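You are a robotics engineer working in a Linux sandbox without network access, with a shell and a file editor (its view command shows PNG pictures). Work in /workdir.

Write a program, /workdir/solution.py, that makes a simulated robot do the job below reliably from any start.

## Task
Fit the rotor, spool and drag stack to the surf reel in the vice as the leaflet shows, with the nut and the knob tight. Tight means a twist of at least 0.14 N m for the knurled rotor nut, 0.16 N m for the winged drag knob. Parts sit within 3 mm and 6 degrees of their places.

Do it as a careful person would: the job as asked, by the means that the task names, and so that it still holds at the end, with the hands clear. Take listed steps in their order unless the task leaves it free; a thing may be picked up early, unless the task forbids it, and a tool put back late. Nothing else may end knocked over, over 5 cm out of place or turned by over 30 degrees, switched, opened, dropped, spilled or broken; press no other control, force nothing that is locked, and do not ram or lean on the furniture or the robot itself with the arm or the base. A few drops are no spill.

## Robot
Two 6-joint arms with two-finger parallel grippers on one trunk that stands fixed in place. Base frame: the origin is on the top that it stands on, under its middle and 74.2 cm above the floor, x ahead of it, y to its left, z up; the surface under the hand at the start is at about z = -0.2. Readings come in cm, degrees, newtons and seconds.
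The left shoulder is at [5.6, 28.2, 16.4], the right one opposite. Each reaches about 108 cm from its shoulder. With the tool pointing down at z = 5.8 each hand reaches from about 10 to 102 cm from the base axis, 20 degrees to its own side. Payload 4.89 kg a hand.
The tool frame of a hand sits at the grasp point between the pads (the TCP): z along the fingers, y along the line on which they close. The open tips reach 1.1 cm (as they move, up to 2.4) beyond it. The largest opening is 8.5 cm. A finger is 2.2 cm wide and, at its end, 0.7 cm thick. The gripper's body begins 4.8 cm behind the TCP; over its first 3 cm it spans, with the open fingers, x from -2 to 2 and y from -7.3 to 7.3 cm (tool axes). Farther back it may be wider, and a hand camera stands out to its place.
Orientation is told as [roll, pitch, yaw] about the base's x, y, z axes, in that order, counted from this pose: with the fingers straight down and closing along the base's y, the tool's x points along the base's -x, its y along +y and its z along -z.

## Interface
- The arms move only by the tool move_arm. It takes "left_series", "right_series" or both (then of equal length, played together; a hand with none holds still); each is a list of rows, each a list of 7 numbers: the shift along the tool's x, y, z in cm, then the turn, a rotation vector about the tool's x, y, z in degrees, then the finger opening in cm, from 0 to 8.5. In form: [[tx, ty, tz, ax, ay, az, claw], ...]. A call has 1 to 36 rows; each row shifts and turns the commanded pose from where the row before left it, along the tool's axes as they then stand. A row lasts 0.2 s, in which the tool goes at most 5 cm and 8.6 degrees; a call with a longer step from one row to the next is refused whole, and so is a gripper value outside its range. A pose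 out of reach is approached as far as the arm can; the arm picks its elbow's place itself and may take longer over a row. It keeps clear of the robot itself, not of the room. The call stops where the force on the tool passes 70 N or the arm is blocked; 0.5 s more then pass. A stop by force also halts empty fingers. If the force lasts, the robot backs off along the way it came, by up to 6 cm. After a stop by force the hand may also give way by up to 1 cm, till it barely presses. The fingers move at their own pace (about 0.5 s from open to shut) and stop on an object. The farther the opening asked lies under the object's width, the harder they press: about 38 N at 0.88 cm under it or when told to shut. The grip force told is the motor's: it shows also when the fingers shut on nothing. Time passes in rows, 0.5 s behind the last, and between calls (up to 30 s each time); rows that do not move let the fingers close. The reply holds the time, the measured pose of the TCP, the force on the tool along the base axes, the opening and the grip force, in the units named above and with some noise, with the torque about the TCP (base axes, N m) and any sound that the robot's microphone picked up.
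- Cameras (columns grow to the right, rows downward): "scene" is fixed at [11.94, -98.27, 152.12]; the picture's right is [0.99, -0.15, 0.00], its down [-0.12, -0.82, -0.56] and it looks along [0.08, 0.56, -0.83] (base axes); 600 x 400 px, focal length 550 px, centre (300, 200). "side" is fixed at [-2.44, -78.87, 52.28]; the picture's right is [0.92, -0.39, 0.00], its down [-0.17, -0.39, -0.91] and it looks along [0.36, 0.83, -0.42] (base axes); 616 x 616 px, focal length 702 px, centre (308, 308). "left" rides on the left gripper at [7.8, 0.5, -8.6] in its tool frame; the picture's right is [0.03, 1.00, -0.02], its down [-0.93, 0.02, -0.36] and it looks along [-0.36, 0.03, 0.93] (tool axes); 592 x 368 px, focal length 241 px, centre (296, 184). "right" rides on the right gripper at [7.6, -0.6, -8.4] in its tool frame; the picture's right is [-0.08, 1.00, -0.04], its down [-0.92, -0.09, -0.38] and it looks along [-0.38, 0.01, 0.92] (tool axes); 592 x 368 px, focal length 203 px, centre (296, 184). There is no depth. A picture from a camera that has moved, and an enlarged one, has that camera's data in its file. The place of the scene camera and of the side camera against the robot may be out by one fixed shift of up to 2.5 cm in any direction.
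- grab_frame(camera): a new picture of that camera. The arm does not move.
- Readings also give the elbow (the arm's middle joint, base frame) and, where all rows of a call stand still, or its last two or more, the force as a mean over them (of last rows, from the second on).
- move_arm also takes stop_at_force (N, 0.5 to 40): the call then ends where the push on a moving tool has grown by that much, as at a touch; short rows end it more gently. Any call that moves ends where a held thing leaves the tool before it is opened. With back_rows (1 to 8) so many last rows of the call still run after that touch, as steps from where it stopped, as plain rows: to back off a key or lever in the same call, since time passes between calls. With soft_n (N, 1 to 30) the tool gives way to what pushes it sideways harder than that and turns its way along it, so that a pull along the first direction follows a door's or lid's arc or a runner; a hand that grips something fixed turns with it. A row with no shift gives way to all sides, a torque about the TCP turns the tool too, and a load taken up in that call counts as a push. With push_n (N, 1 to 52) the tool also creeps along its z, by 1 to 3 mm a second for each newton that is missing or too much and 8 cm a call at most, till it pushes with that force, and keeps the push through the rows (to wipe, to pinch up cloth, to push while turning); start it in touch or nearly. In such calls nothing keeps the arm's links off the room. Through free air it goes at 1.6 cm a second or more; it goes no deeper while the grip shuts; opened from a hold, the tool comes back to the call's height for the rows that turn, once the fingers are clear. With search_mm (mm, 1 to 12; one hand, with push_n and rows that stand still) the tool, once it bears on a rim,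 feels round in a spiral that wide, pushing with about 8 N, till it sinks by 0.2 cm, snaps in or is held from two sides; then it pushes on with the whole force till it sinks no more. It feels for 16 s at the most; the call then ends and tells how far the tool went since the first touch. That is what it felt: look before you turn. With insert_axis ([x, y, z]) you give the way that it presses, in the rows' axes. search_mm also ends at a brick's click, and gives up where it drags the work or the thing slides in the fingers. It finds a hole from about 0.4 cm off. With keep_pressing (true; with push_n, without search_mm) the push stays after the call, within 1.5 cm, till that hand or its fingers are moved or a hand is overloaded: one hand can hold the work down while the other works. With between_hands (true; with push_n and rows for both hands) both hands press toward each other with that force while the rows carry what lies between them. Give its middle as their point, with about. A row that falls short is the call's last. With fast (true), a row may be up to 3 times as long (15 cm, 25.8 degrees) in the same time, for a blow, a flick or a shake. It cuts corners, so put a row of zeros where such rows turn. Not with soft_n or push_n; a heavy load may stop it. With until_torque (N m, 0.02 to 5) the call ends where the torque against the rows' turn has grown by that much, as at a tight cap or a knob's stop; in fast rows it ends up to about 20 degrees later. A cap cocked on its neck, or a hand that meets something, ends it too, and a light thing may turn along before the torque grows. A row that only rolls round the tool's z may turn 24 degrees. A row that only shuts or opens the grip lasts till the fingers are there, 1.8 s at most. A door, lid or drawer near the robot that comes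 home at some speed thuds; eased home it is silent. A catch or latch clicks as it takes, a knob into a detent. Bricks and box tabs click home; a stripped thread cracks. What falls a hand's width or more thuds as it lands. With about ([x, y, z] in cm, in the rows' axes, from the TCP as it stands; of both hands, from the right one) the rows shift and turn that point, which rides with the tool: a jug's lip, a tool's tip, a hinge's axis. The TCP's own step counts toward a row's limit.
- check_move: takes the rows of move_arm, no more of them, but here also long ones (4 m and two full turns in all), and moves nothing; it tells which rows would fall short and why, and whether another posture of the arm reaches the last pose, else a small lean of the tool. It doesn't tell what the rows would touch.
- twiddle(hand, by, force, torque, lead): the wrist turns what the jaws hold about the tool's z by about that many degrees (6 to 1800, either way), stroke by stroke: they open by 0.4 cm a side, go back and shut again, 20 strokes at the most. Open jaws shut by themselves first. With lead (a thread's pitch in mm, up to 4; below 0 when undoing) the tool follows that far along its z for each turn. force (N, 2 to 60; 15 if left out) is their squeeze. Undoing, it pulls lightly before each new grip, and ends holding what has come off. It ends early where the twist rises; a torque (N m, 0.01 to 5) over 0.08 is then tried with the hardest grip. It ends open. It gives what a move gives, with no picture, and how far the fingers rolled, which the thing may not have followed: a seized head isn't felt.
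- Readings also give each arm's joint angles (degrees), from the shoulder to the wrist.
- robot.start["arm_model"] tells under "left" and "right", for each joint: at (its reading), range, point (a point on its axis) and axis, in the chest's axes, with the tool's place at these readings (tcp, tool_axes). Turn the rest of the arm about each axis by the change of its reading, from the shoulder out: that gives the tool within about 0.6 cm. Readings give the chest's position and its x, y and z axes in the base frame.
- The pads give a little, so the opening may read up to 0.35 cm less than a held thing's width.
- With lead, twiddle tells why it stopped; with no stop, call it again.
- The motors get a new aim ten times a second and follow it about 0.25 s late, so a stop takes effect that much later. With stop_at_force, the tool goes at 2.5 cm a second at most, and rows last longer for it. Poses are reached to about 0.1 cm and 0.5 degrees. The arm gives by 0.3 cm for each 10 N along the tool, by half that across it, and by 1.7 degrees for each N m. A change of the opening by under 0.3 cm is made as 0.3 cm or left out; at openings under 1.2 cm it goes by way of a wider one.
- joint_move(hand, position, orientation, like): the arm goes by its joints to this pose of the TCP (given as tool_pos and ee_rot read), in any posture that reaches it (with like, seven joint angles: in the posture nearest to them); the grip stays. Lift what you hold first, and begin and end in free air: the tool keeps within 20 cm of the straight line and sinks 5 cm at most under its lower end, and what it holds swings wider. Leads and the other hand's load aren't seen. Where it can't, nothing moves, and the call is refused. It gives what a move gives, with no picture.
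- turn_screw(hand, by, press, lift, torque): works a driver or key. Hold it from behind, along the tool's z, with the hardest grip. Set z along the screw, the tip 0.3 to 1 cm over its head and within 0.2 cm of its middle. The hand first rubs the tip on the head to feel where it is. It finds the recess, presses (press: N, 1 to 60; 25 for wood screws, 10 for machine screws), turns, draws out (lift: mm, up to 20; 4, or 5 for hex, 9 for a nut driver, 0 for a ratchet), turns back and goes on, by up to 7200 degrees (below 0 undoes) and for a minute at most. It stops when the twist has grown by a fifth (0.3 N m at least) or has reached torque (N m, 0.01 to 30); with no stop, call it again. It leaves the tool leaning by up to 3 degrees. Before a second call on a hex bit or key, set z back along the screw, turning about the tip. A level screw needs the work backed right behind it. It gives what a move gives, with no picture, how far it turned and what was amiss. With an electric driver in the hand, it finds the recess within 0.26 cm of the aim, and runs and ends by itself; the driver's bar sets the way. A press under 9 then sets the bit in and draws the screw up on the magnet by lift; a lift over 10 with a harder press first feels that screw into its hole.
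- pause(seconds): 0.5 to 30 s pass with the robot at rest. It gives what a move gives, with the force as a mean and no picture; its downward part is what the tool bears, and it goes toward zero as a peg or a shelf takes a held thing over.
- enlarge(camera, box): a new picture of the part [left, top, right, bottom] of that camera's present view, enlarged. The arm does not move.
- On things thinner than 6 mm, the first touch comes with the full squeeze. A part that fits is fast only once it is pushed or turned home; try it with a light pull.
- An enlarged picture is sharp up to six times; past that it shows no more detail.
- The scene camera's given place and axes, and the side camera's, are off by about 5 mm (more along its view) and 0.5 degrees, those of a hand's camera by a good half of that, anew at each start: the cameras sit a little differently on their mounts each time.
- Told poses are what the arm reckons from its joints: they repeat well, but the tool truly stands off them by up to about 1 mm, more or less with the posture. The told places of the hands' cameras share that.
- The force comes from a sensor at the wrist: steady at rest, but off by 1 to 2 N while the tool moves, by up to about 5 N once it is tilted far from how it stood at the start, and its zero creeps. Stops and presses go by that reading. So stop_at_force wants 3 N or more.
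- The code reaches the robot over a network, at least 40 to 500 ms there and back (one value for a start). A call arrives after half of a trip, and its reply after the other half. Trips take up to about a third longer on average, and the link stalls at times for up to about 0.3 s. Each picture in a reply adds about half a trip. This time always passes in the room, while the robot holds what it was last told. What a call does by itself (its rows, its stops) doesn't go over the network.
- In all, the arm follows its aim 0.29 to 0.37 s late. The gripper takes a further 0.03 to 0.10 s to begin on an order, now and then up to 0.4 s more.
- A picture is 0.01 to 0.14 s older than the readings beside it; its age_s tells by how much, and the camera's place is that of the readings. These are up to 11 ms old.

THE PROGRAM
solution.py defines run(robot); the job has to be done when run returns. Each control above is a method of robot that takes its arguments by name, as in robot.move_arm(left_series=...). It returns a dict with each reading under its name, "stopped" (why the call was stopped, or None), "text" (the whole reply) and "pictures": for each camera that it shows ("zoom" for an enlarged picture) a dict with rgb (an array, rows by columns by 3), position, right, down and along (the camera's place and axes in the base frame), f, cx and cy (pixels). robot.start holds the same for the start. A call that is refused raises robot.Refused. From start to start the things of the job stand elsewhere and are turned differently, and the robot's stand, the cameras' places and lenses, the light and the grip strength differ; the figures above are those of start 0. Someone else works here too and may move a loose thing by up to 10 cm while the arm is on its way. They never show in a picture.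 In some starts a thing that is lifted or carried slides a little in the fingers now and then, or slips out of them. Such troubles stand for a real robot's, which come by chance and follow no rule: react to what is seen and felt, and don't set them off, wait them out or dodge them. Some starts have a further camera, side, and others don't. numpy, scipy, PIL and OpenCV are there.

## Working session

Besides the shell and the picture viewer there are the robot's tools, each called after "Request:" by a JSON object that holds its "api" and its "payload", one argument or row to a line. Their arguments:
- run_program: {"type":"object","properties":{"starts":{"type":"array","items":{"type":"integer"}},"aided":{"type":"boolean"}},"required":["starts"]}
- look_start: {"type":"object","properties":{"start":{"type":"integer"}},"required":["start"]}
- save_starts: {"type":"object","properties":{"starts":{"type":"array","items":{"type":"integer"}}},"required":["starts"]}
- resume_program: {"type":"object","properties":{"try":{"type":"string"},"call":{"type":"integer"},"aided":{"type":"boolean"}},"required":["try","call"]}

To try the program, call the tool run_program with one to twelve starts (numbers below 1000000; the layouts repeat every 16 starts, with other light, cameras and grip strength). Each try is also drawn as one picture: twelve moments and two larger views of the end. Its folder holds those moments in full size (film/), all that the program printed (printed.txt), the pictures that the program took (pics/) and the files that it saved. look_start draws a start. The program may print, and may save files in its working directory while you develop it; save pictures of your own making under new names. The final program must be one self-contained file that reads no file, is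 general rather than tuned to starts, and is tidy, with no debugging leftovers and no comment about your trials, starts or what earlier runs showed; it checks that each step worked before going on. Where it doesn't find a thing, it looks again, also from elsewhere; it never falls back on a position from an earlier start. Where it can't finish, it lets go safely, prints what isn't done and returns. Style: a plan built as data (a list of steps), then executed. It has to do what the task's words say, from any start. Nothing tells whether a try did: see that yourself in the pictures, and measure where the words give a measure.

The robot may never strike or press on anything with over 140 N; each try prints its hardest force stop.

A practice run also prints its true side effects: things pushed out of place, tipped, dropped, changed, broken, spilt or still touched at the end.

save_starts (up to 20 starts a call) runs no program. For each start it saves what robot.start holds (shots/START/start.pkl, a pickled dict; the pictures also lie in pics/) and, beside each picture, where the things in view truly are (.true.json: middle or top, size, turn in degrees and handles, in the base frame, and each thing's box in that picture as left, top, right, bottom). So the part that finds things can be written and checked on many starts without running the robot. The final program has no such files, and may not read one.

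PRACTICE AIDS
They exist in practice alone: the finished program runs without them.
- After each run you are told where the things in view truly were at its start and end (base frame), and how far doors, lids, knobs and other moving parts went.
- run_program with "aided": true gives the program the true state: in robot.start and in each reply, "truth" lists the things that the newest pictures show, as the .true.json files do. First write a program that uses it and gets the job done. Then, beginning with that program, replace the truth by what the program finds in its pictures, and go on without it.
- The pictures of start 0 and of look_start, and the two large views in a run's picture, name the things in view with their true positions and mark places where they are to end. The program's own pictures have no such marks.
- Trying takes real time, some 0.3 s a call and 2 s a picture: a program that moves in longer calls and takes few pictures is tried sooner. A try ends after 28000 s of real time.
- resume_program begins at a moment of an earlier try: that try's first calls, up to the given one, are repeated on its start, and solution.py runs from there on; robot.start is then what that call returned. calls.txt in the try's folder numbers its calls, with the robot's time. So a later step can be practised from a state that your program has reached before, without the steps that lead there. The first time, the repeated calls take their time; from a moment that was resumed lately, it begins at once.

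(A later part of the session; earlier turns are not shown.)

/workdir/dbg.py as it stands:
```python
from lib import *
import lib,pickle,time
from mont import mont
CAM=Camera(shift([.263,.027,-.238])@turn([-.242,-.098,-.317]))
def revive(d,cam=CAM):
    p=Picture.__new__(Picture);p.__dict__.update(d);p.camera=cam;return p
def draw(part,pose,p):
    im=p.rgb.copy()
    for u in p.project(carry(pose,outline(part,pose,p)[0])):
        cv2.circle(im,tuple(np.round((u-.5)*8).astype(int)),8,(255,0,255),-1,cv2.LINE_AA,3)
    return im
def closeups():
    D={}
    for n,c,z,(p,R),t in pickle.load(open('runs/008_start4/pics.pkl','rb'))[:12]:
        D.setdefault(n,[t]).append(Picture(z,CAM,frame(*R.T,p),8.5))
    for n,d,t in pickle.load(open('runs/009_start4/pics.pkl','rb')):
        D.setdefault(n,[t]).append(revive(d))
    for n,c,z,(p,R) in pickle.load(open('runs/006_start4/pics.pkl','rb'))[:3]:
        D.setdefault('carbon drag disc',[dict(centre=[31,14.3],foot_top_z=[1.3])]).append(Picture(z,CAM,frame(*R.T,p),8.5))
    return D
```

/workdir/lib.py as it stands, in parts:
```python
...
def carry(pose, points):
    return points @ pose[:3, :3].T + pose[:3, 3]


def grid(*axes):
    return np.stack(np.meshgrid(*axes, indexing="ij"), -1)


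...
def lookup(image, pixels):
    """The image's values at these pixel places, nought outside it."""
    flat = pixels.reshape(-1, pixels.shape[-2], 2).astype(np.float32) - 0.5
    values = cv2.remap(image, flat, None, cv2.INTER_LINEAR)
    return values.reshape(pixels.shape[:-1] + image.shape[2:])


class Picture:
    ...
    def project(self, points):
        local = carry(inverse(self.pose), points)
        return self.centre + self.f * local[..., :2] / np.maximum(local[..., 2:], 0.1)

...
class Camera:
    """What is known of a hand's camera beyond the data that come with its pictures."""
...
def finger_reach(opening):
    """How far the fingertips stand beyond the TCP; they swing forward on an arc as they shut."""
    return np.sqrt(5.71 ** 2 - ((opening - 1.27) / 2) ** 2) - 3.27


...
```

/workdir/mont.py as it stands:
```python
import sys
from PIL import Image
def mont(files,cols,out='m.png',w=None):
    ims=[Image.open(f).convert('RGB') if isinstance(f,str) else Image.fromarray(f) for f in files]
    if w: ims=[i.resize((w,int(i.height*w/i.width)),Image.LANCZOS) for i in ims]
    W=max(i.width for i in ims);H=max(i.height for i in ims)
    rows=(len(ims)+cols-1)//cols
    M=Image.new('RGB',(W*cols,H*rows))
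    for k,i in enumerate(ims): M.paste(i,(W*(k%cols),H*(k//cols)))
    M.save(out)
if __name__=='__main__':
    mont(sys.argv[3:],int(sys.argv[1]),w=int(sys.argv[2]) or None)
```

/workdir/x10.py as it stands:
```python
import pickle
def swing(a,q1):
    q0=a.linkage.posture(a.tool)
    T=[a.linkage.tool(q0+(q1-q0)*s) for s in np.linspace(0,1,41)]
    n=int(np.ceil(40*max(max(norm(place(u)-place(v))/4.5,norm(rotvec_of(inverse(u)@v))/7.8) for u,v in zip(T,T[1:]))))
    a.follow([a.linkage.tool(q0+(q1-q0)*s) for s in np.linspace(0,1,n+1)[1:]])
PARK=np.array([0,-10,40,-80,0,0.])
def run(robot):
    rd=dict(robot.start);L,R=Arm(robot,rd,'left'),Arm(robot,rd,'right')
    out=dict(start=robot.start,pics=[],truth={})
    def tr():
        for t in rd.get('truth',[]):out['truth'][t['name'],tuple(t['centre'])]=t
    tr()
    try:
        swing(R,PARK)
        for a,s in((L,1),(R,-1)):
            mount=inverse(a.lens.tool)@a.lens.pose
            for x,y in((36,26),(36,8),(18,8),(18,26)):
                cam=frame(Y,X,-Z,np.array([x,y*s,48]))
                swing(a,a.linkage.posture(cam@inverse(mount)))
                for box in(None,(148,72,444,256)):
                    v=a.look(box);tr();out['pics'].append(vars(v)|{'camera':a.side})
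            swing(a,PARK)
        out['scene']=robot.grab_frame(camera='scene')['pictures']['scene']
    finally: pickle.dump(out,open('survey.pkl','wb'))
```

View /workdir/m.png

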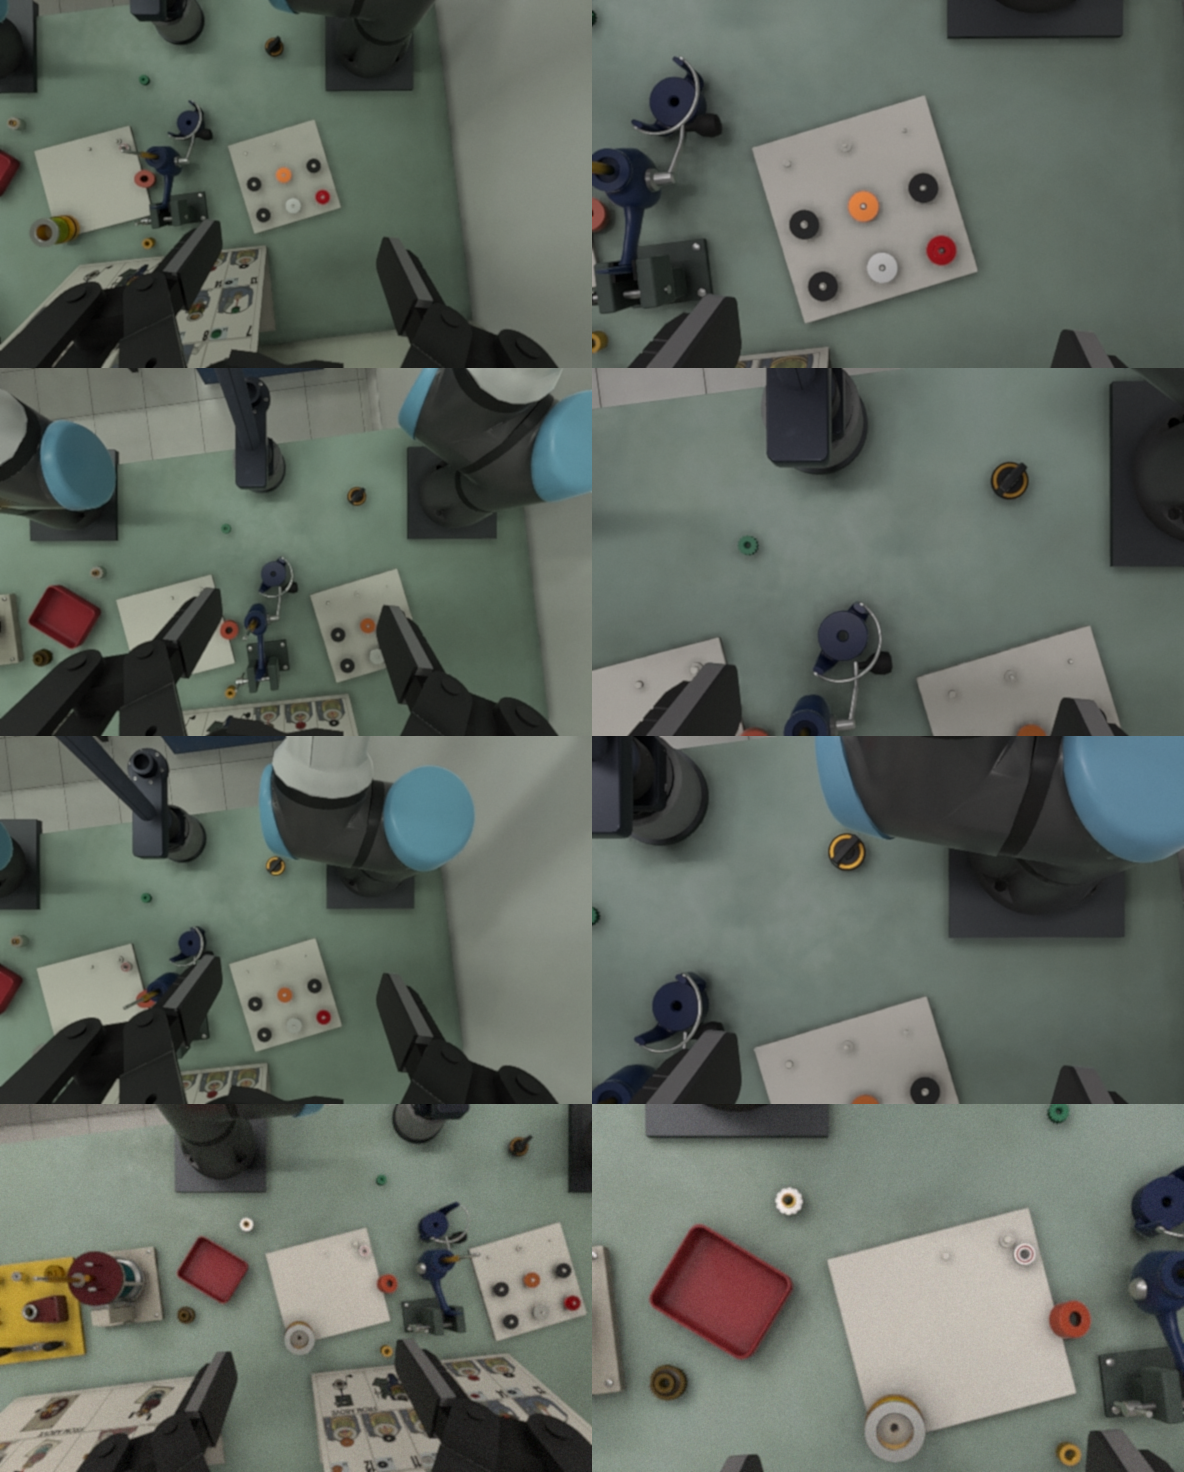

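Request:
{"api": "run_program", "payload": {
  "starts": [2,3,6,7,8,25,10,27,12,13,14,15],
  "aided": true
}}

```text
start 2: the program ran to its end; ended at 33 s after 28 calls; force stops 0; side effects: none; picture: runs/017_start2/film.png
truly, at the start (base frame, cm): pinion bearing middle [25.8, -5.8, 0.5], turned 103.0 degrees; roller clutch middle [24.9, 9.6, 0.1], turned 35.0 degrees; clutch hood middle [29.1, -25.6, 1.1], turned 103.0 degrees; surf reel rotor middle [40.7, -8.0, 3.1], turned -22.0 degrees; click wheel middle [21.7, 4.0, -0.3], turned 96.0 degrees; surf reel spool middle [7.9, -24.7, 1.5], turned -102.0 degrees; carbon drag disc middle [32.7, 16.5, 1.0], turned 96.0 degrees; steel drag disc middle [39.4, 23.4, 1.0], turned 93.0 degrees; carbon drag disc middle [32.4, 23.2, 1.0], turned -100.0 degrees; bronze drag disc middle [32.1, 29.9, 1.0], turned -94.0 degrees; carbon drag disc middle [39.7, 16.7, 1.0], turned 88.0 degrees; pressure plate middle [39.2, 30.1, 1.2], turned 109.0 degrees; knurled rotor nut middle [13.1, -7.1, 0.0], turned 125.0 degrees; winged drag knob middle [31.7, 44.0, 0.5], turned 141.0 degrees; leaflet middle [57.2, 9.9, 12.6], turned -90.0 degrees; white parts board middle [32.8, 23.2, 0.3], turned -88.0 degrees
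truly, at the end (base frame, cm): pinion bearing middle [25.8, -5.8, 0.5], turned 103.0 degrees; roller clutch middle [24.9, 9.6, 0.1], turned 35.0 degrees; clutch hood middle [29.1, -25.6, 1.1], turned 103.0 degrees; surf reel rotor middle [40.7, -8.0, 3.1], turned -22.0 degrees; click wheel middle [21.7, 4.0, -0.3], turned 96.0 degrees; surf reel spool middle [7.9, -24.7, 1.5], turned -102.0 degrees; carbon drag disc middle [32.7, 16.5, 1.0], turned 96.0 degrees; steel drag disc middle [39.4, 23.4, 1.0], turned 93.0 degrees; carbon drag disc middle [32.4, 23.2, 1.0], turned -100.0 degrees; bronze drag disc middle [32.1, 29.9, 1.0], turned -94.0 degrees; carbon drag disc middle [39.7, 16.7, 1.0], turned 88.0 degrees; pressure plate middle [39.2, 30.1, 1.2], turned 109.0 degrees; knurled rotor nut middle [13.1, -7.1, 0.0], turned 125.0 degrees; winged drag knob middle [31.7, 44.0, 0.5], turned 141.0 degrees

start 3: the program ran to its end; ended at 37 s after 28 calls; force stops 0; side effects: none; picture: runs/017_start3/film.png
truly, at the start (base frame, cm): pinion bearing middle [25.9, -11.1, 1.2], turned -91.0 degrees; roller clutch middle [40.3, -39.0, 0.4], turned -4.0 degrees; clutch hood middle [30.5, -35.4, 0.5], turned -11.0 degrees; surf reel rotor middle [15.0, -20.9, 2.5], turned 0.0 degrees; click wheel middle [47.9, 35.0, 0.0], turned 94.0 degrees; surf reel spool middle [18.8, -1.8, 1.7], turned 171.0 degrees; carbon drag disc middle [32.1, 14.3, 1.2], turned -72.0 degrees; steel drag disc middle [31.6, 20.8, 1.2], turned 86.0 degrees; carbon drag disc middle [38.5, 21.5, 1.2], turned -97.0 degrees; bronze drag disc middle [31.0, 27.6, 1.2], turned 82.0 degrees; carbon drag disc middle [39.2, 14.8, 1.2], turned 99.0 degrees; pressure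 plate middle [38.0, 28.2, 1.5], turned 86.0 degrees; winged drag knob middle [57.3, 24.6, 0.7], turned -77.0 degrees; leaflet middle [60.6, -8.5, 12.8], turned -80.0 degrees
truly, at the end (base frame, cm): pinion bearing middle [25.9, -11.1, 1.2], turned -91.0 degrees; roller clutch middle [40.3, -39.0, 0.4], turned -4.0 degrees; clutch hood middle [30.5, -35.4, 0.5], turned -11.0 degrees; surf reel rotor middle [15.0, -20.9, 2.5], turned 0.0 degrees; click wheel middle [47.9, 35.0, 0.0], turned 94.0 degrees; surf reel spool middle [18.8, -1.8, 1.7], turned 171.0 degrees; carbon drag disc middle [32.1, 14.3, 1.2], turned -72.0 degrees; steel drag disc middle [31.6, 20.8, 1.2], turned 86.0 degrees; carbon drag disc middle [38.5, 21.5, 1.2], turned -97.0 degrees; bronze drag disc middle [31.0, 27.6, 1.2], turned 82.0 degrees; carbon drag disc middle [39.2, 14.8, 1.2], turned 99.0 degrees; pressure plate middle [38.0, 28.2, 1.5], turned 86.0 degrees; knurled rotor nut middle [15.9, 5.3, 0.3], turned -37.0 degrees; winged drag knob middle [57.3, 24.6, 0.7], turned -77.0 degrees

start 6: the program ran to its end; ended at 36 s after 28 calls; force stops 0; side effects: none; picture: runs/017_start6/film.png
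truly, at the start (base frame, cm): pinion bearing middle [26.6, -20.2, 1.4], turned -73.0 degrees; roller clutch middle [15.0, -27.5, 0.5], turned 71.0 degrees; clutch hood middle [24.3, -2.1, 0.7], turned -133.0 degrees; surf reel rotor middle [39.8, -13.4, 3.5], turned 110.0 degrees; click wheel middle [35.4, 8.0, 0.2], turned 60.0 degrees; surf reel spool middle [48.1, -23.3, 2.4], turned 41.0 degrees; carbon drag disc middle [24.3, 13.2, 1.4], turned -103.0 degrees; steel drag disc middle [30.6, 20.6, 1.4], turned -66.0 degrees; carbon drag disc middle [23.6, 20.0, 1.4], turned -83.0 degrees; bronze drag disc middle [31.2, 14.0, 1.4], turned -87.0 degrees; carbon drag disc middle [23.0, 26.6, 1.4], turned -73.0 degrees; pressure plate middle [30.0, 27.3, 1.7], turned 112.0 degrees; knurled rotor nut middle [25.1, 33.0, 0.5], turned 167.0 degrees; winged drag knob middle [8.9, 20.3, 0.9], turned -143.0 degrees; leaflet middle [57.3, 7.2, 13.0], turned -83.0 degrees; white parts board middle [35.9, -25.6, 0.6], turned -73.0 degrees
truly, at the end (base frame, cm): pinion bearing middle [26.6, -20.2, 1.4], turned -73.0 degrees; roller clutch middle [15.0, -27.5, 0.5], turned 71.0 degrees; clutch hood middle [24.3, -2.1, 0.7], turned -133.0 degrees; surf reel rotor middle [39.8, -13.4, 3.5], turned 110.0 degrees; click wheel middle [35.4, 8.0, 0.2], turned 60.0 degrees; surf reel spool middle [48.1, -23.3, 2.4], turned 41.0 degrees; carbon drag disc middle [24.3, 13.2, 1.4], turned -103.0 degrees; steel drag disc middle [30.6, 20.6, 1.4], turned -66.0 degrees; carbon drag disc middle [23.6, 20.0, 1.4], turned -83.0 degrees; bronze drag disc middle [31.2, 14.0, 1.4], turned -87.0 degrees; carbon drag disc middle [23.0, 26.6, 1.4], turned -73.0 degrees; pressure plate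 middle [30.0, 27.3, 1.7], turned 112.0 degrees; knurled rotor nut middle [25.1, 33.0, 0.5], turned 167.0 degrees; winged drag knob middle [8.9, 20.3, 0.9], turned -143.0 degrees

start 7: the program ran to its end; ended at 34 s after 28 calls; force stops 0; side effects: none; picture: runs/017_start7/film.png
truly, at the start (base frame, cm): pinion bearing middle [17.1, -9.9, 1.2], turned -104.0 degrees; roller clutch middle [22.8, -27.7, 1.2], turned 163.0 degrees; clutch hood middle [21.9, -23.3, 1.4], turned 68.0 degrees; surf reel rotor middle [34.6, -18.5, 3.1], turned 36.0 degrees; click wheel middle [10.8, 1.8, 0.0], turned 41.0 degrees; surf reel spool middle [22.8, -16.2, 2.6], turned 134.0 degrees; carbon drag disc middle [38.1, 12.9, 1.3], turned 103.0 degrees; steel drag disc middle [29.1, 25.0, 1.3], turned 89.0 degrees; carbon drag disc middle [31.3, 11.7, 1.3], turned 88.0 degrees; bronze drag disc middle [37.0, 19.5, 1.3], turned -54.0 degrees; carbon drag disc middle [30.2, 18.4, 1.3], turned 120.0 degrees; pressure plate middle [36.0, 26.0, 1.5], turned -90.0 degrees; knurled rotor nut middle [23.4, 9.2, 1.1], turned 84.0 degrees; winged drag knob middle [3.1, 10.4, 0.8], turned 166.0 degrees; leaflet middle [55.1, -2.3, 12.9], turned -82.0 degrees
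truly, at the end (base frame, cm): pinion bearing middle [17.1, -9.9, 1.2], turned -104.0 degrees; roller clutch middle [22.8, -27.7, 1.2], turned 163.0 degrees; clutch hood middle [21.9, -23.3, 1.4], turned 68.0 degrees; surf reel rotor middle [34.6, -18.5, 3.1], turned 36.0 degrees; click wheel middle [10.8, 1.8, 0.0], turned 41.0 degrees; surf reel spool middle [22.8, -16.2, 2.6], turned 134.0 degrees; carbon drag disc middle [38.1, 12.9, 1.3], turned 103.0 degrees; steel drag disc middle [29.1, 25.0, 1.3], turned 89.0 degrees; carbon drag disc middle [31.3, 11.7, 1.3], turned 88.0 degrees; bronze drag disc middle [37.0, 19.5, 1.3], turned -54.0 degrees; carbon drag disc middle [30.2, 18.4, 1.3], turned 120.0 degrees; pressure plate middle [36.0, 26.0, 1.5], turned -90.0 degrees; knurled rotor nut middle [23.4, 9.2, 1.1], turned 84.0 degrees; winged drag knob middle [3.1, 10.4, 0.8], turned 166.0 degrees

start 8: the program ran to its end; ended at 33 s after 28 calls; force stops 0; side effects: none; picture: runs/017_start8/film.png
truly, at the start (base frame, cm): pinion bearing middle [33.7, -6.4, 0.9], turned 53.0 degrees; roller clutch middle [13.9, -0.7, 0.5], turned 101.0 degrees; clutch hood middle [39.0, -7.2, 1.4], turned -157.0 degrees; surf reel rotor middle [16.8, -19.3, 2.6], turned -152.0 degrees; click wheel middle [35.8, 7.4, 0.6], turned -15.0 degrees; surf reel spool middle [29.4, -26.8, 2.3], turned 14.0 degrees; carbon drag disc middle [30.2, 13.8, 1.4], turned -65.0 degrees; steel drag disc middle [29.5, 20.4, 1.4], turned -62.0 degrees; carbon drag disc middle [37.1, 14.5, 1.4], turned 103.0 degrees; bronze drag disc middle [36.6, 21.1, 1.4], turned -81.0 degrees; carbon drag disc middle [28.9, 27.2, 1.4], turned -90.0 degrees; pressure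 plate middle [35.8, 27.8, 1.6], turned -110.0 degrees; knurled rotor nut middle [24.2, 0.5, 0.4], turned -137.0 degrees; winged drag knob middle [22.3, 41.0, 0.8], turned -124.0 degrees; leaflet middle [60.3, 3.5, 12.9], turned -77.0 degrees; white parts board middle [39.2, -15.7, 0.5], turned -93.0 degrees
truly, at the end (base frame, cm): pinion bearing middle [33.7, -6.4, 0.9], turned 53.0 degrees; roller clutch middle [13.9, -0.7, 0.5], turned 101.0 degrees; clutch hood middle [39.0, -7.2, 1.4], turned -157.0 degrees; surf reel rotor middle [16.8, -19.3, 2.6], turned -152.0 degrees; click wheel middle [35.8, 7.4, 0.6], turned -15.0 degrees; surf reel spool middle [29.4, -26.8, 2.3], turned 14.0 degrees; carbon drag disc middle [30.2, 13.8, 1.4], turned -65.0 degrees; steel drag disc middle [29.5, 20.4, 1.4], turned -62.0 degrees; carbon drag disc middle [37.1, 14.5, 1.4], turned 103.0 degrees; bronze drag disc middle [36.6, 21.1, 1.4], turned -81.0 degrees; carbon drag disc middle [28.9, 27.2, 1.4], turned -90.0 degrees; pressure plate middle [35.8, 27.8, 1.6], turned -110.0 degrees; knurled rotor nut middle [24.2, 0.5, 0.4], turned -137.0 degrees; winged drag knob middle [22.3, 41.0, 0.8], turned -124.0 degrees

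start 25: the program ran to its end; ended at 42 s after 28 calls; force stops 0; side effects: none; picture: runs/017_start25/film.png
truly, at the start (base frame, cm): pinion bearing middle [28.2, 18.9, 0.7], turned -105.0 degrees; roller clutch middle [28.4, 37.2, -0.1], turned -178.0 degrees; clutch hood middle [14.5, 11.6, 0.0], turned 117.0 degrees; surf reel rotor middle [39.0, 5.2, 2.8], turned -175.0 degrees; click wheel middle [39.2, 43.1, -0.5], turned -90.0 degrees; surf reel spool middle [44.0, -3.3, 1.2], turned 157.0 degrees; carbon drag disc middle [40.2, 49.5, 0.8], turned -94.0 degrees; steel drag disc middle [47.0, 47.8, 0.8], turned 71.0 degrees; carbon drag disc middle [41.7, 56.0, 0.8], turned -97.0 degrees; bronze drag disc middle [48.6, 54.3, 0.8], turned 91.0 degrees; carbon drag disc middle [43.4, 62.4, 0.8], turned -99.0 degrees; pressure plate middle [50.2, 60.8, 1.0], turned 78.0 degrees; knurled rotor nut middle [16.0, 32.1, -0.2], turned -101.0 degrees; winged drag knob middle [12.7, 62.9, 0.2], turned -177.0 degrees; white parts board middle [33.2, 9.4, -0.1], turned -105.0 degrees; white parts board middle [42.1, 55.9, 0.0], turned -104.0 degrees
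truly, at the end (base frame, cm): pinion bearing middle [28.2, 18.9, 0.7], turned -105.0 degrees; roller clutch middle [28.4, 37.2, -0.1], turned -178.0 degrees; clutch hood middle [14.5, 11.6, 0.0], turned 117.0 degrees; surf reel rotor middle [39.0, 5.2, 2.8], turned -175.0 degrees; click wheel middle [39.2, 43.1, -0.5], turned -90.0 degrees; surf reel spool middle [44.0, -3.3, 1.2], turned 157.0 degrees; carbon drag disc middle [40.2, 49.5, 0.8], turned -94.0 degrees; steel drag disc middle [47.0, 47.8, 0.8], turned 71.0 degrees; carbon drag disc middle [41.7, 56.0, 0.8], turned -97.0 degrees; bronze drag disc middle [48.6, 54.3, 0.8], turned 91.0 degrees; carbon drag disc middle [43.4, 62.4, 0.8], turned -99.0 degrees; pressure plate middle [50.2, 60.8, 1.0], turned 78.0 degrees; knurled rotor nut middle [16.0, 32.1, -0.2], turned -101.0 degrees; winged drag knob middle [12.7, 62.9, 0.2], turned -177.0 degrees

start 10: the program ran to its end; ended at 42 s after 28 calls; force stops 0; side effects: none; picture: runs/017_start10/film.png
truly, at the start (base frame, cm): pinion bearing middle [23.1, -12.7, 0.8], turned 178.0 degrees; roller clutch middle [21.9, 0.6, 0.4], turned 17.0 degrees; clutch hood middle [6.6, -14.6, 0.5], turned -29.0 degrees; surf reel rotor middle [9.6, 13.0, 2.5], turned -131.0 degrees; click wheel middle [35.6, 12.9, 0.0], turned -83.0 degrees; surf reel spool middle [41.8, -20.4, 2.6], turned 96.0 degrees; carbon drag disc middle [26.5, 35.7, 1.3], turned 107.0 degrees; steel drag disc middle [28.5, 22.5, 1.3], turned 80.0 degrees; carbon drag disc middle [35.5, 23.5, 1.3], turned 93.0 degrees; bronze drag disc middle [27.5, 29.1, 1.3], turned -76.0 degrees; carbon drag disc middle [34.5, 30.1, 1.3], turned 121.0 degrees;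 pressure plate middle [33.5, 36.8, 1.5], turned 89.0 degrees; knurled rotor nut middle [14.9, 1.3, 0.3], turned 109.0 degrees; winged drag knob middle [11.7, 24.0, 0.7], turned -92.0 degrees; leaflet middle [56.9, 9.3, 12.8], turned -85.0 degrees; white parts board middle [32.7, -16.0, 0.4], turned -74.0 degrees
truly, at the end (base frame, cm): pinion bearing middle [23.1, -12.7, 0.8], turned 178.0 degrees; roller clutch middle [21.9, 0.6, 0.4], turned 17.0 degrees; clutch hood middle [6.6, -14.6, 0.5], turned -29.0 degrees; surf reel rotor middle [9.6, 13.0, 2.5], turned -131.0 degrees; click wheel middle [35.6, 12.9, 0.0], turned -83.0 degrees; surf reel spool middle [41.8, -20.4, 2.6], turned 96.0 degrees; carbon drag disc middle [26.5, 35.7, 1.3], turned 107.0 degrees; steel drag disc middle [28.5, 22.5, 1.3], turned 80.0 degrees; carbon drag disc middle [35.5, 23.5, 1.3], turned 93.0 degrees; bronze drag disc middle [27.5, 29.1, 1.3], turned -76.0 degrees; carbon drag disc middle [34.5, 30.1, 1.3], turned 121.0 degrees; pressure plate middle [33.5, 36.8, 1.5], turned 89.0 degrees; knurled rotor nut middle [14.9, 1.3, 0.3], turned 109.0 degrees; winged drag knob middle [11.7, 24.0, 0.7], turned -92.0 degrees

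start 27: the program ran to its end; ended at 35 s after 28 calls; force stops 0; side effects: none; picture: runs/017_start27/film.png
truly, at the start (base frame, cm): pinion bearing middle [29.1, 12.3, 1.2], turned -38.0 degrees; roller clutch middle [31.4, -16.4, 0.8], turned -83.0 degrees; clutch hood middle [12.6, 10.8, 0.9], turned -93.0 degrees; surf reel rotor middle [20.3, 20.2, 2.9], turned -28.0 degrees; click wheel middle [8.9, 18.2, 0.4], turned -102.0 degrees; surf reel spool middle [38.7, -8.0, 2.9], turned 74.0 degrees; carbon drag disc middle [33.5, 32.2, 1.7], turned 85.0 degrees; steel drag disc middle [33.3, 45.7, 1.7], turned 88.0 degrees; carbon drag disc middle [33.4, 39.0, 1.7], turned -105.0 degrees; bronze drag disc middle [40.4, 39.1, 1.7], turned 88.0 degrees; carbon drag disc middle [40.5, 32.4, 1.7], turned 96.0 degrees; pressure plate middle [40.3, 45.8, 1.9], turned 78.0 degrees; knurled rotor nut middle [19.7, 38.4, 0.7], turned 167.0 degrees; winged drag knob middle [44.1, 55.0, 1.1], turned -39.0 degrees; leaflet middle [57.8, 13.8, 13.2], turned -94.0 degrees; white parts board middle [32.6, 1.6, 0.8], turned -102.0 degrees
truly, at the end (base frame, cm): pinion bearing middle [29.1, 12.3, 1.2], turned -38.0 degrees; roller clutch middle [31.4, -16.4, 0.8], turned -83.0 degrees; clutch hood middle [12.6, 10.8, 0.9], turned -93.0 degrees; surf reel rotor middle [20.3, 20.2, 2.9], turned -28.0 degrees; click wheel middle [8.9, 18.2, 0.4], turned -102.0 degrees; surf reel spool middle [38.7, -8.0, 2.9], turned 74.0 degrees; carbon drag disc middle [33.5, 32.2, 1.7], turned 85.0 degrees; steel drag disc middle [33.3, 45.7, 1.7], turned 88.0 degrees; carbon drag disc middle [33.4, 39.0, 1.7], turned -105.0 degrees; bronze drag disc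 middle [40.4, 39.1, 1.7], turned 88.0 degrees; carbon drag disc middle [40.5, 32.4, 1.7], turned 96.0 degrees; pressure plate middle [40.3, 45.8, 1.9], turned 78.0 degrees; knurled rotor nut middle [19.7, 38.4, 0.7], turned 167.0 degrees; winged drag knob middle [44.1, 55.0, 1.1], turned -39.0 degrees

start 12: the program ran to its end; ended at 40 s after 28 calls; force stops 0; side effects: none; picture: runs/017_start12/film.png
truly, at the start (base frame, cm): pinion bearing middle [15.9, -19.6, 0.9], turned 171.0 degrees; roller clutch middle [13.5, 7.2, 0.5], turned 173.0 degrees; clutch hood middle [27.2, -17.0, 1.4], turned 130.0 degrees; surf reel rotor middle [34.0, -12.0, 3.4], turned 26.0 degrees; click wheel middle [39.5, 35.3, 0.1], turned -113.0 degrees; surf reel spool middle [22.9, -12.5, 2.6], turned -179.0 degrees; carbon drag disc middle [36.9, 18.8, 1.4], turned -112.0 degrees; steel drag disc middle [35.9, 12.1, 1.4], turned -117.0 degrees; carbon drag disc middle [31.0, 26.5, 1.4], turned -116.0 degrees; bronze drag disc middle [30.0, 19.9, 1.4], turned 72.0 degrees; carbon drag disc middle [29.0, 13.2, 1.4], turned -118.0 degrees; pressure plate middle [38.0, 25.4, 1.6], turned 70.0 degrees; knurled rotor nut middle [23.8, 16.5, 1.2], turned 40.0 degrees; winged drag knob middle [5.6, 10.7, 0.8], turned 29.0 degrees; leaflet middle [56.5, 8.4, 12.9], turned -80.0 degrees; white parts board middle [30.4, 19.8, 0.6], turned -99.0 degrees
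truly, at the end (base frame, cm): pinion bearing middle [15.9, -19.6, 0.9], turned 171.0 degrees; roller clutch middle [13.5, 7.2, 0.5], turned 173.0 degrees; clutch hood middle [27.2, -17.0, 1.4], turned 130.0 degrees; surf reel rotor middle [34.0, -12.0, 3.4], turned 26.0 degrees; click wheel middle [39.5, 35.3, 0.1], turned -113.0 degrees; surf reel spool middle [22.9, -12.5, 2.6], turned -179.0 degrees; carbon drag disc middle [36.9, 18.8, 1.4], turned -112.0 degrees; steel drag disc middle [35.9, 12.1, 1.4], turned -117.0 degrees; carbon drag disc middle [31.0, 26.5, 1.4], turned -116.0 degrees; bronze drag disc middle [30.0, 19.9, 1.4], turned 72.0 degrees; carbon drag disc middle [29.0, 13.2, 1.4], turned -118.0 degrees; pressure plate middle [38.0, 25.4, 1.6], turned 70.0 degrees; knurled rotor nut middle [23.8, 16.5, 1.2], turned 40.0 degrees; winged drag knob middle [5.6, 10.7, 0.8], turned 29.0 degrees

start 13: the program ran to its end; ended at 34 s after 28 calls; force stops 0; side effects: none; picture: runs/017_start13/film.png
truly, at the start (base frame, cm): pinion bearing middle [24.4, -9.6, 0.7], turned -95.0 degrees; roller clutch middle [46.2, -4.2, 0.4], turned 70.0 degrees; clutch hood middle [29.7, -26.9, 0.8], turned 13.0 degrees; surf reel rotor middle [44.0, -17.6, 2.3], turned -113.0 degrees; click wheel middle [33.8, 12.4, -0.5], turned -158.0 degrees; surf reel spool middle [5.8, -14.8, 1.3], turned 53.0 degrees; carbon drag disc middle [41.0, 19.5, 0.8], turned 98.0 degrees; steel drag disc middle [33.5, 32.6, 0.8], turned -74.0 degrees; carbon drag disc middle [33.8, 26.0, 0.8], turned -100.0 degrees; bronze drag disc middle [33.9, 19.3, 0.8], turned -78.0 degrees; carbon drag disc middle [40.8, 26.2, 0.8], turned 81.0 degrees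; pressure plate middle [40.5, 32.9, 1.0], turned -79.0 degrees; knurled rotor nut middle [50.1, 17.4, -0.2], turned -82.0 degrees; winged drag knob middle [48.2, 9.6, 0.3], turned -125.0 degrees; leaflet middle [62.3, 0.5, 12.4], turned -97.0 degrees; white parts board middle [34.1, 26.0, 0.1], turned -88.0 degrees
truly, at the end (base frame, cm): pinion bearing middle [24.4, -9.6, 0.7], turned -95.0 degrees; roller clutch middle [46.2, -4.2, 0.4], turned 70.0 degrees; clutch hood middle [29.7, -26.9, 0.8], turned 13.0 degrees; surf reel rotor middle [44.0, -17.6, 2.3], turned -113.0 degrees; click wheel middle [33.8, 12.4, -0.5], turned -158.0 degrees; surf reel spool middle [5.8, -14.8, 1.3], turned 53.0 degrees; carbon drag disc middle [41.0, 19.5, 0.8], turned 98.0 degrees; steel drag disc middle [33.5, 32.6, 0.8], turned -74.0 degrees; carbon drag disc middle [33.8, 26.0, 0.8], turned -100.0 degrees; bronze drag disc middle [33.9, 19.3, 0.8], turned -78.0 degrees; carbon drag disc middle [40.8, 26.2, 0.8], turned 81.0 degrees; pressure plate middle [40.5, 32.9, 1.0], turned -79.0 degrees; knurled rotor nut middle [50.1, 17.4, -0.2], turned -82.0 degrees; winged drag knob middle [48.2, 9.6, 0.3], turned -125.0 degrees

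start 14: the program ran to its end; ended at 43 s after 28 calls; force stops 0; side effects: none; picture: runs/017_start14/film.png
truly, at the start (base frame, cm): pinion bearing middle [20.5, -10.2, 1.1], turned 25.0 degrees; roller clutch middle [12.9, -8.7, 0.7], turned 22.0 degrees; clutch hood middle [41.5, -14.5, 0.8], turned 12.0 degrees; surf reel rotor middle [2.9, -19.7, 2.8], turned -83.0 degrees; click wheel middle [29.1, 25.1, 1.1], turned 25.0 degrees; surf reel spool middle [40.3, -25.0, 2.6], turned 132.0 degrees; carbon drag disc middle [36.1, 14.8, 1.5], turned -71.0 degrees; steel drag disc middle [42.3, 22.2, 1.5], turned -74.0 degrees; carbon drag disc middle [35.4, 21.5, 1.5], turned -81.0 degrees; bronze drag disc middle [43.0, 15.5, 1.5], turned -93.0 degrees; carbon drag disc middle [34.7, 28.2, 1.5], turned 99.0 degrees; pressure plate middle [41.8, 28.8, 1.8], turned -70.0 degrees; knurled rotor nut middle [16.4, 4.7, 0.6], turned 176.0 degrees; winged drag knob middle [23.6, 2.2, 1.0], turned 171.0 degrees; leaflet middle [57.4, 1.7, 13.1], turned -93.0 degrees; white parts board middle [35.7, 21.5, 0.8], turned -85.0 degrees
truly, at the end (base frame, cm): pinion bearing middle [20.5, -10.2, 1.1], turned 25.0 degrees; roller clutch middle [12.9, -8.7, 0.7], turned 22.0 degrees; clutch hood middle [41.5, -14.5, 0.8], turned 12.0 degrees; surf reel rotor middle [2.9, -19.7, 2.8], turned -83.0 degrees; click wheel middle [29.1, 25.1, 1.1], turned 25.0 degrees; surf reel spool middle [40.3, -25.0, 2.6], turned 132.0 degrees; carbon drag disc middle [36.1, 14.8, 1.5], turned -71.0 degrees; steel drag disc middle [42.3, 22.2, 1.5], turned -74.0 degrees; carbon drag disc middle [35.4, 21.5, 1.5], turned -81.0 degrees; bronze drag disc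 middle [43.0, 15.5, 1.5], turned -93.0 degrees; carbon drag disc middle [34.7, 28.2, 1.5], turned 99.0 degrees; pressure plate middle [41.8, 28.8, 1.8], turned -70.0 degrees; knurled rotor nut middle [16.4, 4.7, 0.6], turned 176.0 degrees; winged drag knob middle [23.6, 2.2, 1.0], turned 171.0 degrees

start 15: the program ran to its end; ended at 39 s after 28 calls; force stops 0; side effects: none; picture: runs/017_start15/film.png
truly, at the start (base frame, cm): pinion bearing middle [22.2, -7.1, 0.9], turned 62.0 degrees; roller clutch middle [43.8, -16.2, 0.5], turned -116.0 degrees; clutch hood middle [33.7, -26.0, 1.5], turned 34.0 degrees; surf reel rotor middle [25.5, -24.2, 3.5], turned 54.0 degrees; click wheel middle [18.0, -2.3, 0.1], turned 104.0 degrees; surf reel spool middle [10.3, -24.8, 1.9], turned 62.0 degrees; carbon drag disc middle [39.8, 13.5, 1.4], turned -86.0 degrees; steel drag disc middle [31.0, 17.7, 1.4], turned -78.0 degrees; carbon drag disc middle [37.6, 19.9, 1.4], turned -45.0 degrees; bronze drag disc middle [33.1, 11.4, 1.4], turned 131.0 degrees; carbon drag disc middle [29.0, 24.1, 1.4], turned 127.0 degrees; pressure plate middle [35.6, 26.2, 1.6], turned -84.0 degrees; knurled rotor nut middle [44.0, -9.8, 0.4], turned -39.0 degrees; winged drag knob middle [3.1, 22.8, 0.9], turned 123.0 degrees; leaflet middle [57.8, -5.8, 13.0], turned -94.0 degrees; white parts board middle [31.4, 17.8, 0.7], turned -72.0 degrees
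truly, at the end (base frame, cm): pinion bearing middle [22.2, -7.1, 0.9], turned 62.0 degrees; roller clutch middle [43.8, -16.2, 0.5], turned -116.0 degrees; clutch hood middle [33.7, -26.0, 1.5], turned 34.0 degrees; surf reel rotor middle [25.5, -24.2, 3.5], turned 54.0 degrees; click wheel middle [18.0, -2.3, 0.1], turned 104.0 degrees; surf reel spool middle [10.3, -24.8, 1.9], turned 62.0 degrees; carbon drag disc middle [39.8, 13.5, 1.4], turned -86.0 degrees; steel drag disc middle [31.0, 17.7, 1.4], turned -78.0 degrees; carbon drag disc middle [37.6, 19.9, 1.4], turned -45.0 degrees; bronze drag disc middle [33.1, 11.4, 1.4], turned 131.0 degrees; carbon drag disc middle [29.0, 24.1, 1.4], turned 127.0 degrees; pressure plate middle [35.6, 26.2, 1.6], turned -84.0 degrees; knurled rotor nut middle [44.0, -9.8, 0.4], turned -39.0 degrees; winged drag knob middle [3.1, 22.8, 0.9], turned 123.0 degrees
```

```bash
cd /workdir && cat > sv.py <<'EOF'
from dbg import *
import glob
DIRS=sorted(glob.glob('runs/01[67]_start*'),key=lambda d:int(d.split('start')[1])%16)
DIRS=[d for d in DIRS if not d.endswith('start9')]
def load(d):
    if isinstance(d,int): d=[x for x in DIRS if x.endswith(f'start{d}')][0]
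    s=pickle.load(open(d+'/survey.pkl','rb'));cams={'left':Camera(),'right':Camera()}
    return s,[revive(p,cams[p['camera']]) for p in s['pics']]
EOF
cat > t1.py <<'EOF'
from sv import *
np.set_printoptions(precision=2,suppress=True,linewidth=200)
for d in DIRS:
    s,P=load(d)
    out=[]
    for i in (0,4,8,12):
        w=P[i].rgb[72:256,148:444].astype(float);z=cv2.resize(P[i+1].rgb,(296,184),interpolation=cv2.INTER_AREA).astype(float)
        c=(slice(60,124),slice(100,196))
        out.append(np.median((z/w)[c].reshape(-1,3),0))
    b=[t for t in s['truth'].values() if t['name']=='white parts board']
    b=min(b,key=lambda t:t['centre'][1])
    col=lambda p,x:np.median(lookup(p.rgb.astype(np.float32),p.project(np.array(x)+grid(np.linspace(-3,3,9),np.linspace(-3,3,9),[0]).reshape(-1,3))),0)
    print(d[9:],*out,'board',col(P[2],b['centre']),col(P[10],b['centre']),'bench',col(P[4],[14,0,0]),col(P[12],[14,0,0]))
EOF
python t1.py
```

```text
start0 [1.07 1.02 1.09] [1.05 0.99 1.07] [1.06 0.97 0.96] [1.04 0.96 0.94] board [178.47 161.74 137.  ] [136.25 140.76 134.28] bench [135.12 132.09 109.96] [112.75 126.26 119.5 ]
start1 [1.1  1.05 1.12] [1.   0.94 1.01] [1.05 1.05 1.07] [0.96 0.96 0.98] board [168.16 171.   155.  ] [192.51 185.85 173.79] bench [117.78 136.19 120.15] [142.55 155.44 141.5 ]
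start2 [1.08 0.98 1.03] [1.06 0.97 1.02] [1.11 1.01 1.14] [0.95 0.86 0.97] board [189.03 197.12 180.12] [213.59 213.47 178.86] bench [149.75 168.55 152.84] [160.26 176.72 146.79]
start3 [1.04 1.04 1.07] [1.09 1.1  1.13] [0.99 1.05 1.06] [0.85 0.89 0.91] board [181.12 173.55 158.79] [184.8 166.  157.1] bench [121.   127.56 111.11] [123.31 124.55 111.51]
start5 [1.04 1.03 1.06] [0.96 0.95 0.97] [ nan 1.09 1.04] [1.03 0.99 0.95] board [192.06 187.14 161.78] [177.36 191.07 188.15] bench [138.36 147.2  124.97] [126.78 150.9  144.66]
start6 [0.92 1.04 1.01] [0.91 1.03 1.01] [1.1  1.16 1.1 ] [1.19 1.25 1.18] board [211.44 199.78 182.38] [217.99 211.   195.06] bench [144.64 150.95 136.06] [134.19 146.64 133.13]
start7 [0.99 0.92 0.94] [0.95 0.89 0.91] [0.98 0.96 0.95] [0.94 0.93 0.92] board [142.87 152.84 133.7 ] [161.08 154.5  138.69] bench [127.62 151.09 124.07] [166.11 180.52 152.75]
start8 [1.05 1.05 1.06] [1.04 1.06 1.05] [1.12 1.12 1.18] [0.99 0.99 1.03] board [198.94 200.47 192.99] [186.01 189.94 172.07] bench [ 96.07 109.16  98.71] [100.78 118.74 101.72]
start25 [1.08 1.04 1.02] [1.09 1.05 1.03] [0.96 0.93 0.96] [1.12 1.07  nan] board [170.29 166.18 161.31] [162.78 150.06 135.36] bench [ 96.4  106.7  100.27] [101.61 106.4   92.48]
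start10 [0.93 0.92 0.92] [0.97 0.98 0.98] [0.96 0.89 1.03] [0.97 0.89 1.02] board [185.03 177.25 176.48] [224.95 224.62 194.12] bench [133.49 144.69 141.57] [153.   178.51 151.87]
start27 [1.04 0.97 0.96] [0.95 0.89 0.88] [1.07 0.97 0.95] [1.24 1.12 1.1 ] board [209.12 202.8  187.38] [177.   175.82 163.94] bench [147.72 156.88 139.5 ] [109.38 120.25 108.  ]
start12 [0.94 1.06 0.92] [0.96 1.08 0.93] [1.01 1.03 1.01] [0.97 0.99 0.97] board [186.92 174.09 181.38] [182.53 180.42 161.56] bench [142.66 150.   148.39] [160.03 176.76 152.9 ]
start13 [1.03 1.   0.96] [0.99 0.96 0.93] [1.2  1.14 1.11] [1.03 0.98 0.95] board [178.59 183.89 168.  ] [175.31 176.09 165.3 ] bench [140.08 163.02 148.84] [122.47 141.04 132.88]
start14 [0.98 1.03 1.  ] [1.01 1.05 1.03] [0.83 0.91 0.82] [0.89 0.98 0.89] board [207.   202.47 170.8 ] [221.66 201.68 182.03] bench [149.86 158.88 133.8 ] [159.16 158.22 142.  ]
start15 [1.03 1.09 0.99] [1.09 1.15 1.04] [1.05 1.11 1.03] [0.93 0.99 0.91] board [130.88 135.44 142.25] [141.53 143.06 146.5 ] bench [120.08 139.19 150.2 ] [124.53 141.02 147.41]/workdir/t1.py:9: RuntimeWarning: divide by zero encountered in divide
  out.append(np.median((z/w)[c].reshape(-1,3),0))
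/workdir/t1.py:9: RuntimeWarning: invalid value encountered in divide
  out.append(np.median((z/w)[c].reshape(-1,3),0))
```

```bash
cd /workdir && cat > t2.py <<'EOF'
from sv import *
def fingers(p):
    w=p.opening;r=finger_reach(w);m=np.ones(p.rgb.shape[:2],np.uint8)
    for s in(1,-1):
        for xs,ys,zs in(((-1.25,1.25),(w/2-.15,w/2+1.4),(r-3.9,r+.1)),((-1.6,1.6),(w/2-.1,w/2+3.3),(-4.5,r-3.0)),((-2.2,2.2),(w/2-1.7,w/2+3.3),(-7,-4.3)),((-3,3.2),(0,7),(-7.5,-5.2))):
            c=p.project(carry(p.tool,grid(xs,s*np.array(ys),zs).reshape(-1,3)))
            cv2.fillConvexPoly(m,cv2.convexHull(c.astype(np.int32)),0)
    return m
ims=[]
for d in DIRS[:6]:
    s,P=load(d);p=P[0 if len(ims)%2 else 8]
    im=p.rgb.copy();m=fingers(p);im[cv2.morphologyEx(m,cv2.MORPH_GRADIENT,np.ones((2,2)))>0]=(255,0,255);ims.append(im[150:])
mont(ims,2)
EOF
python t2.py
```

```text
(no output)
```

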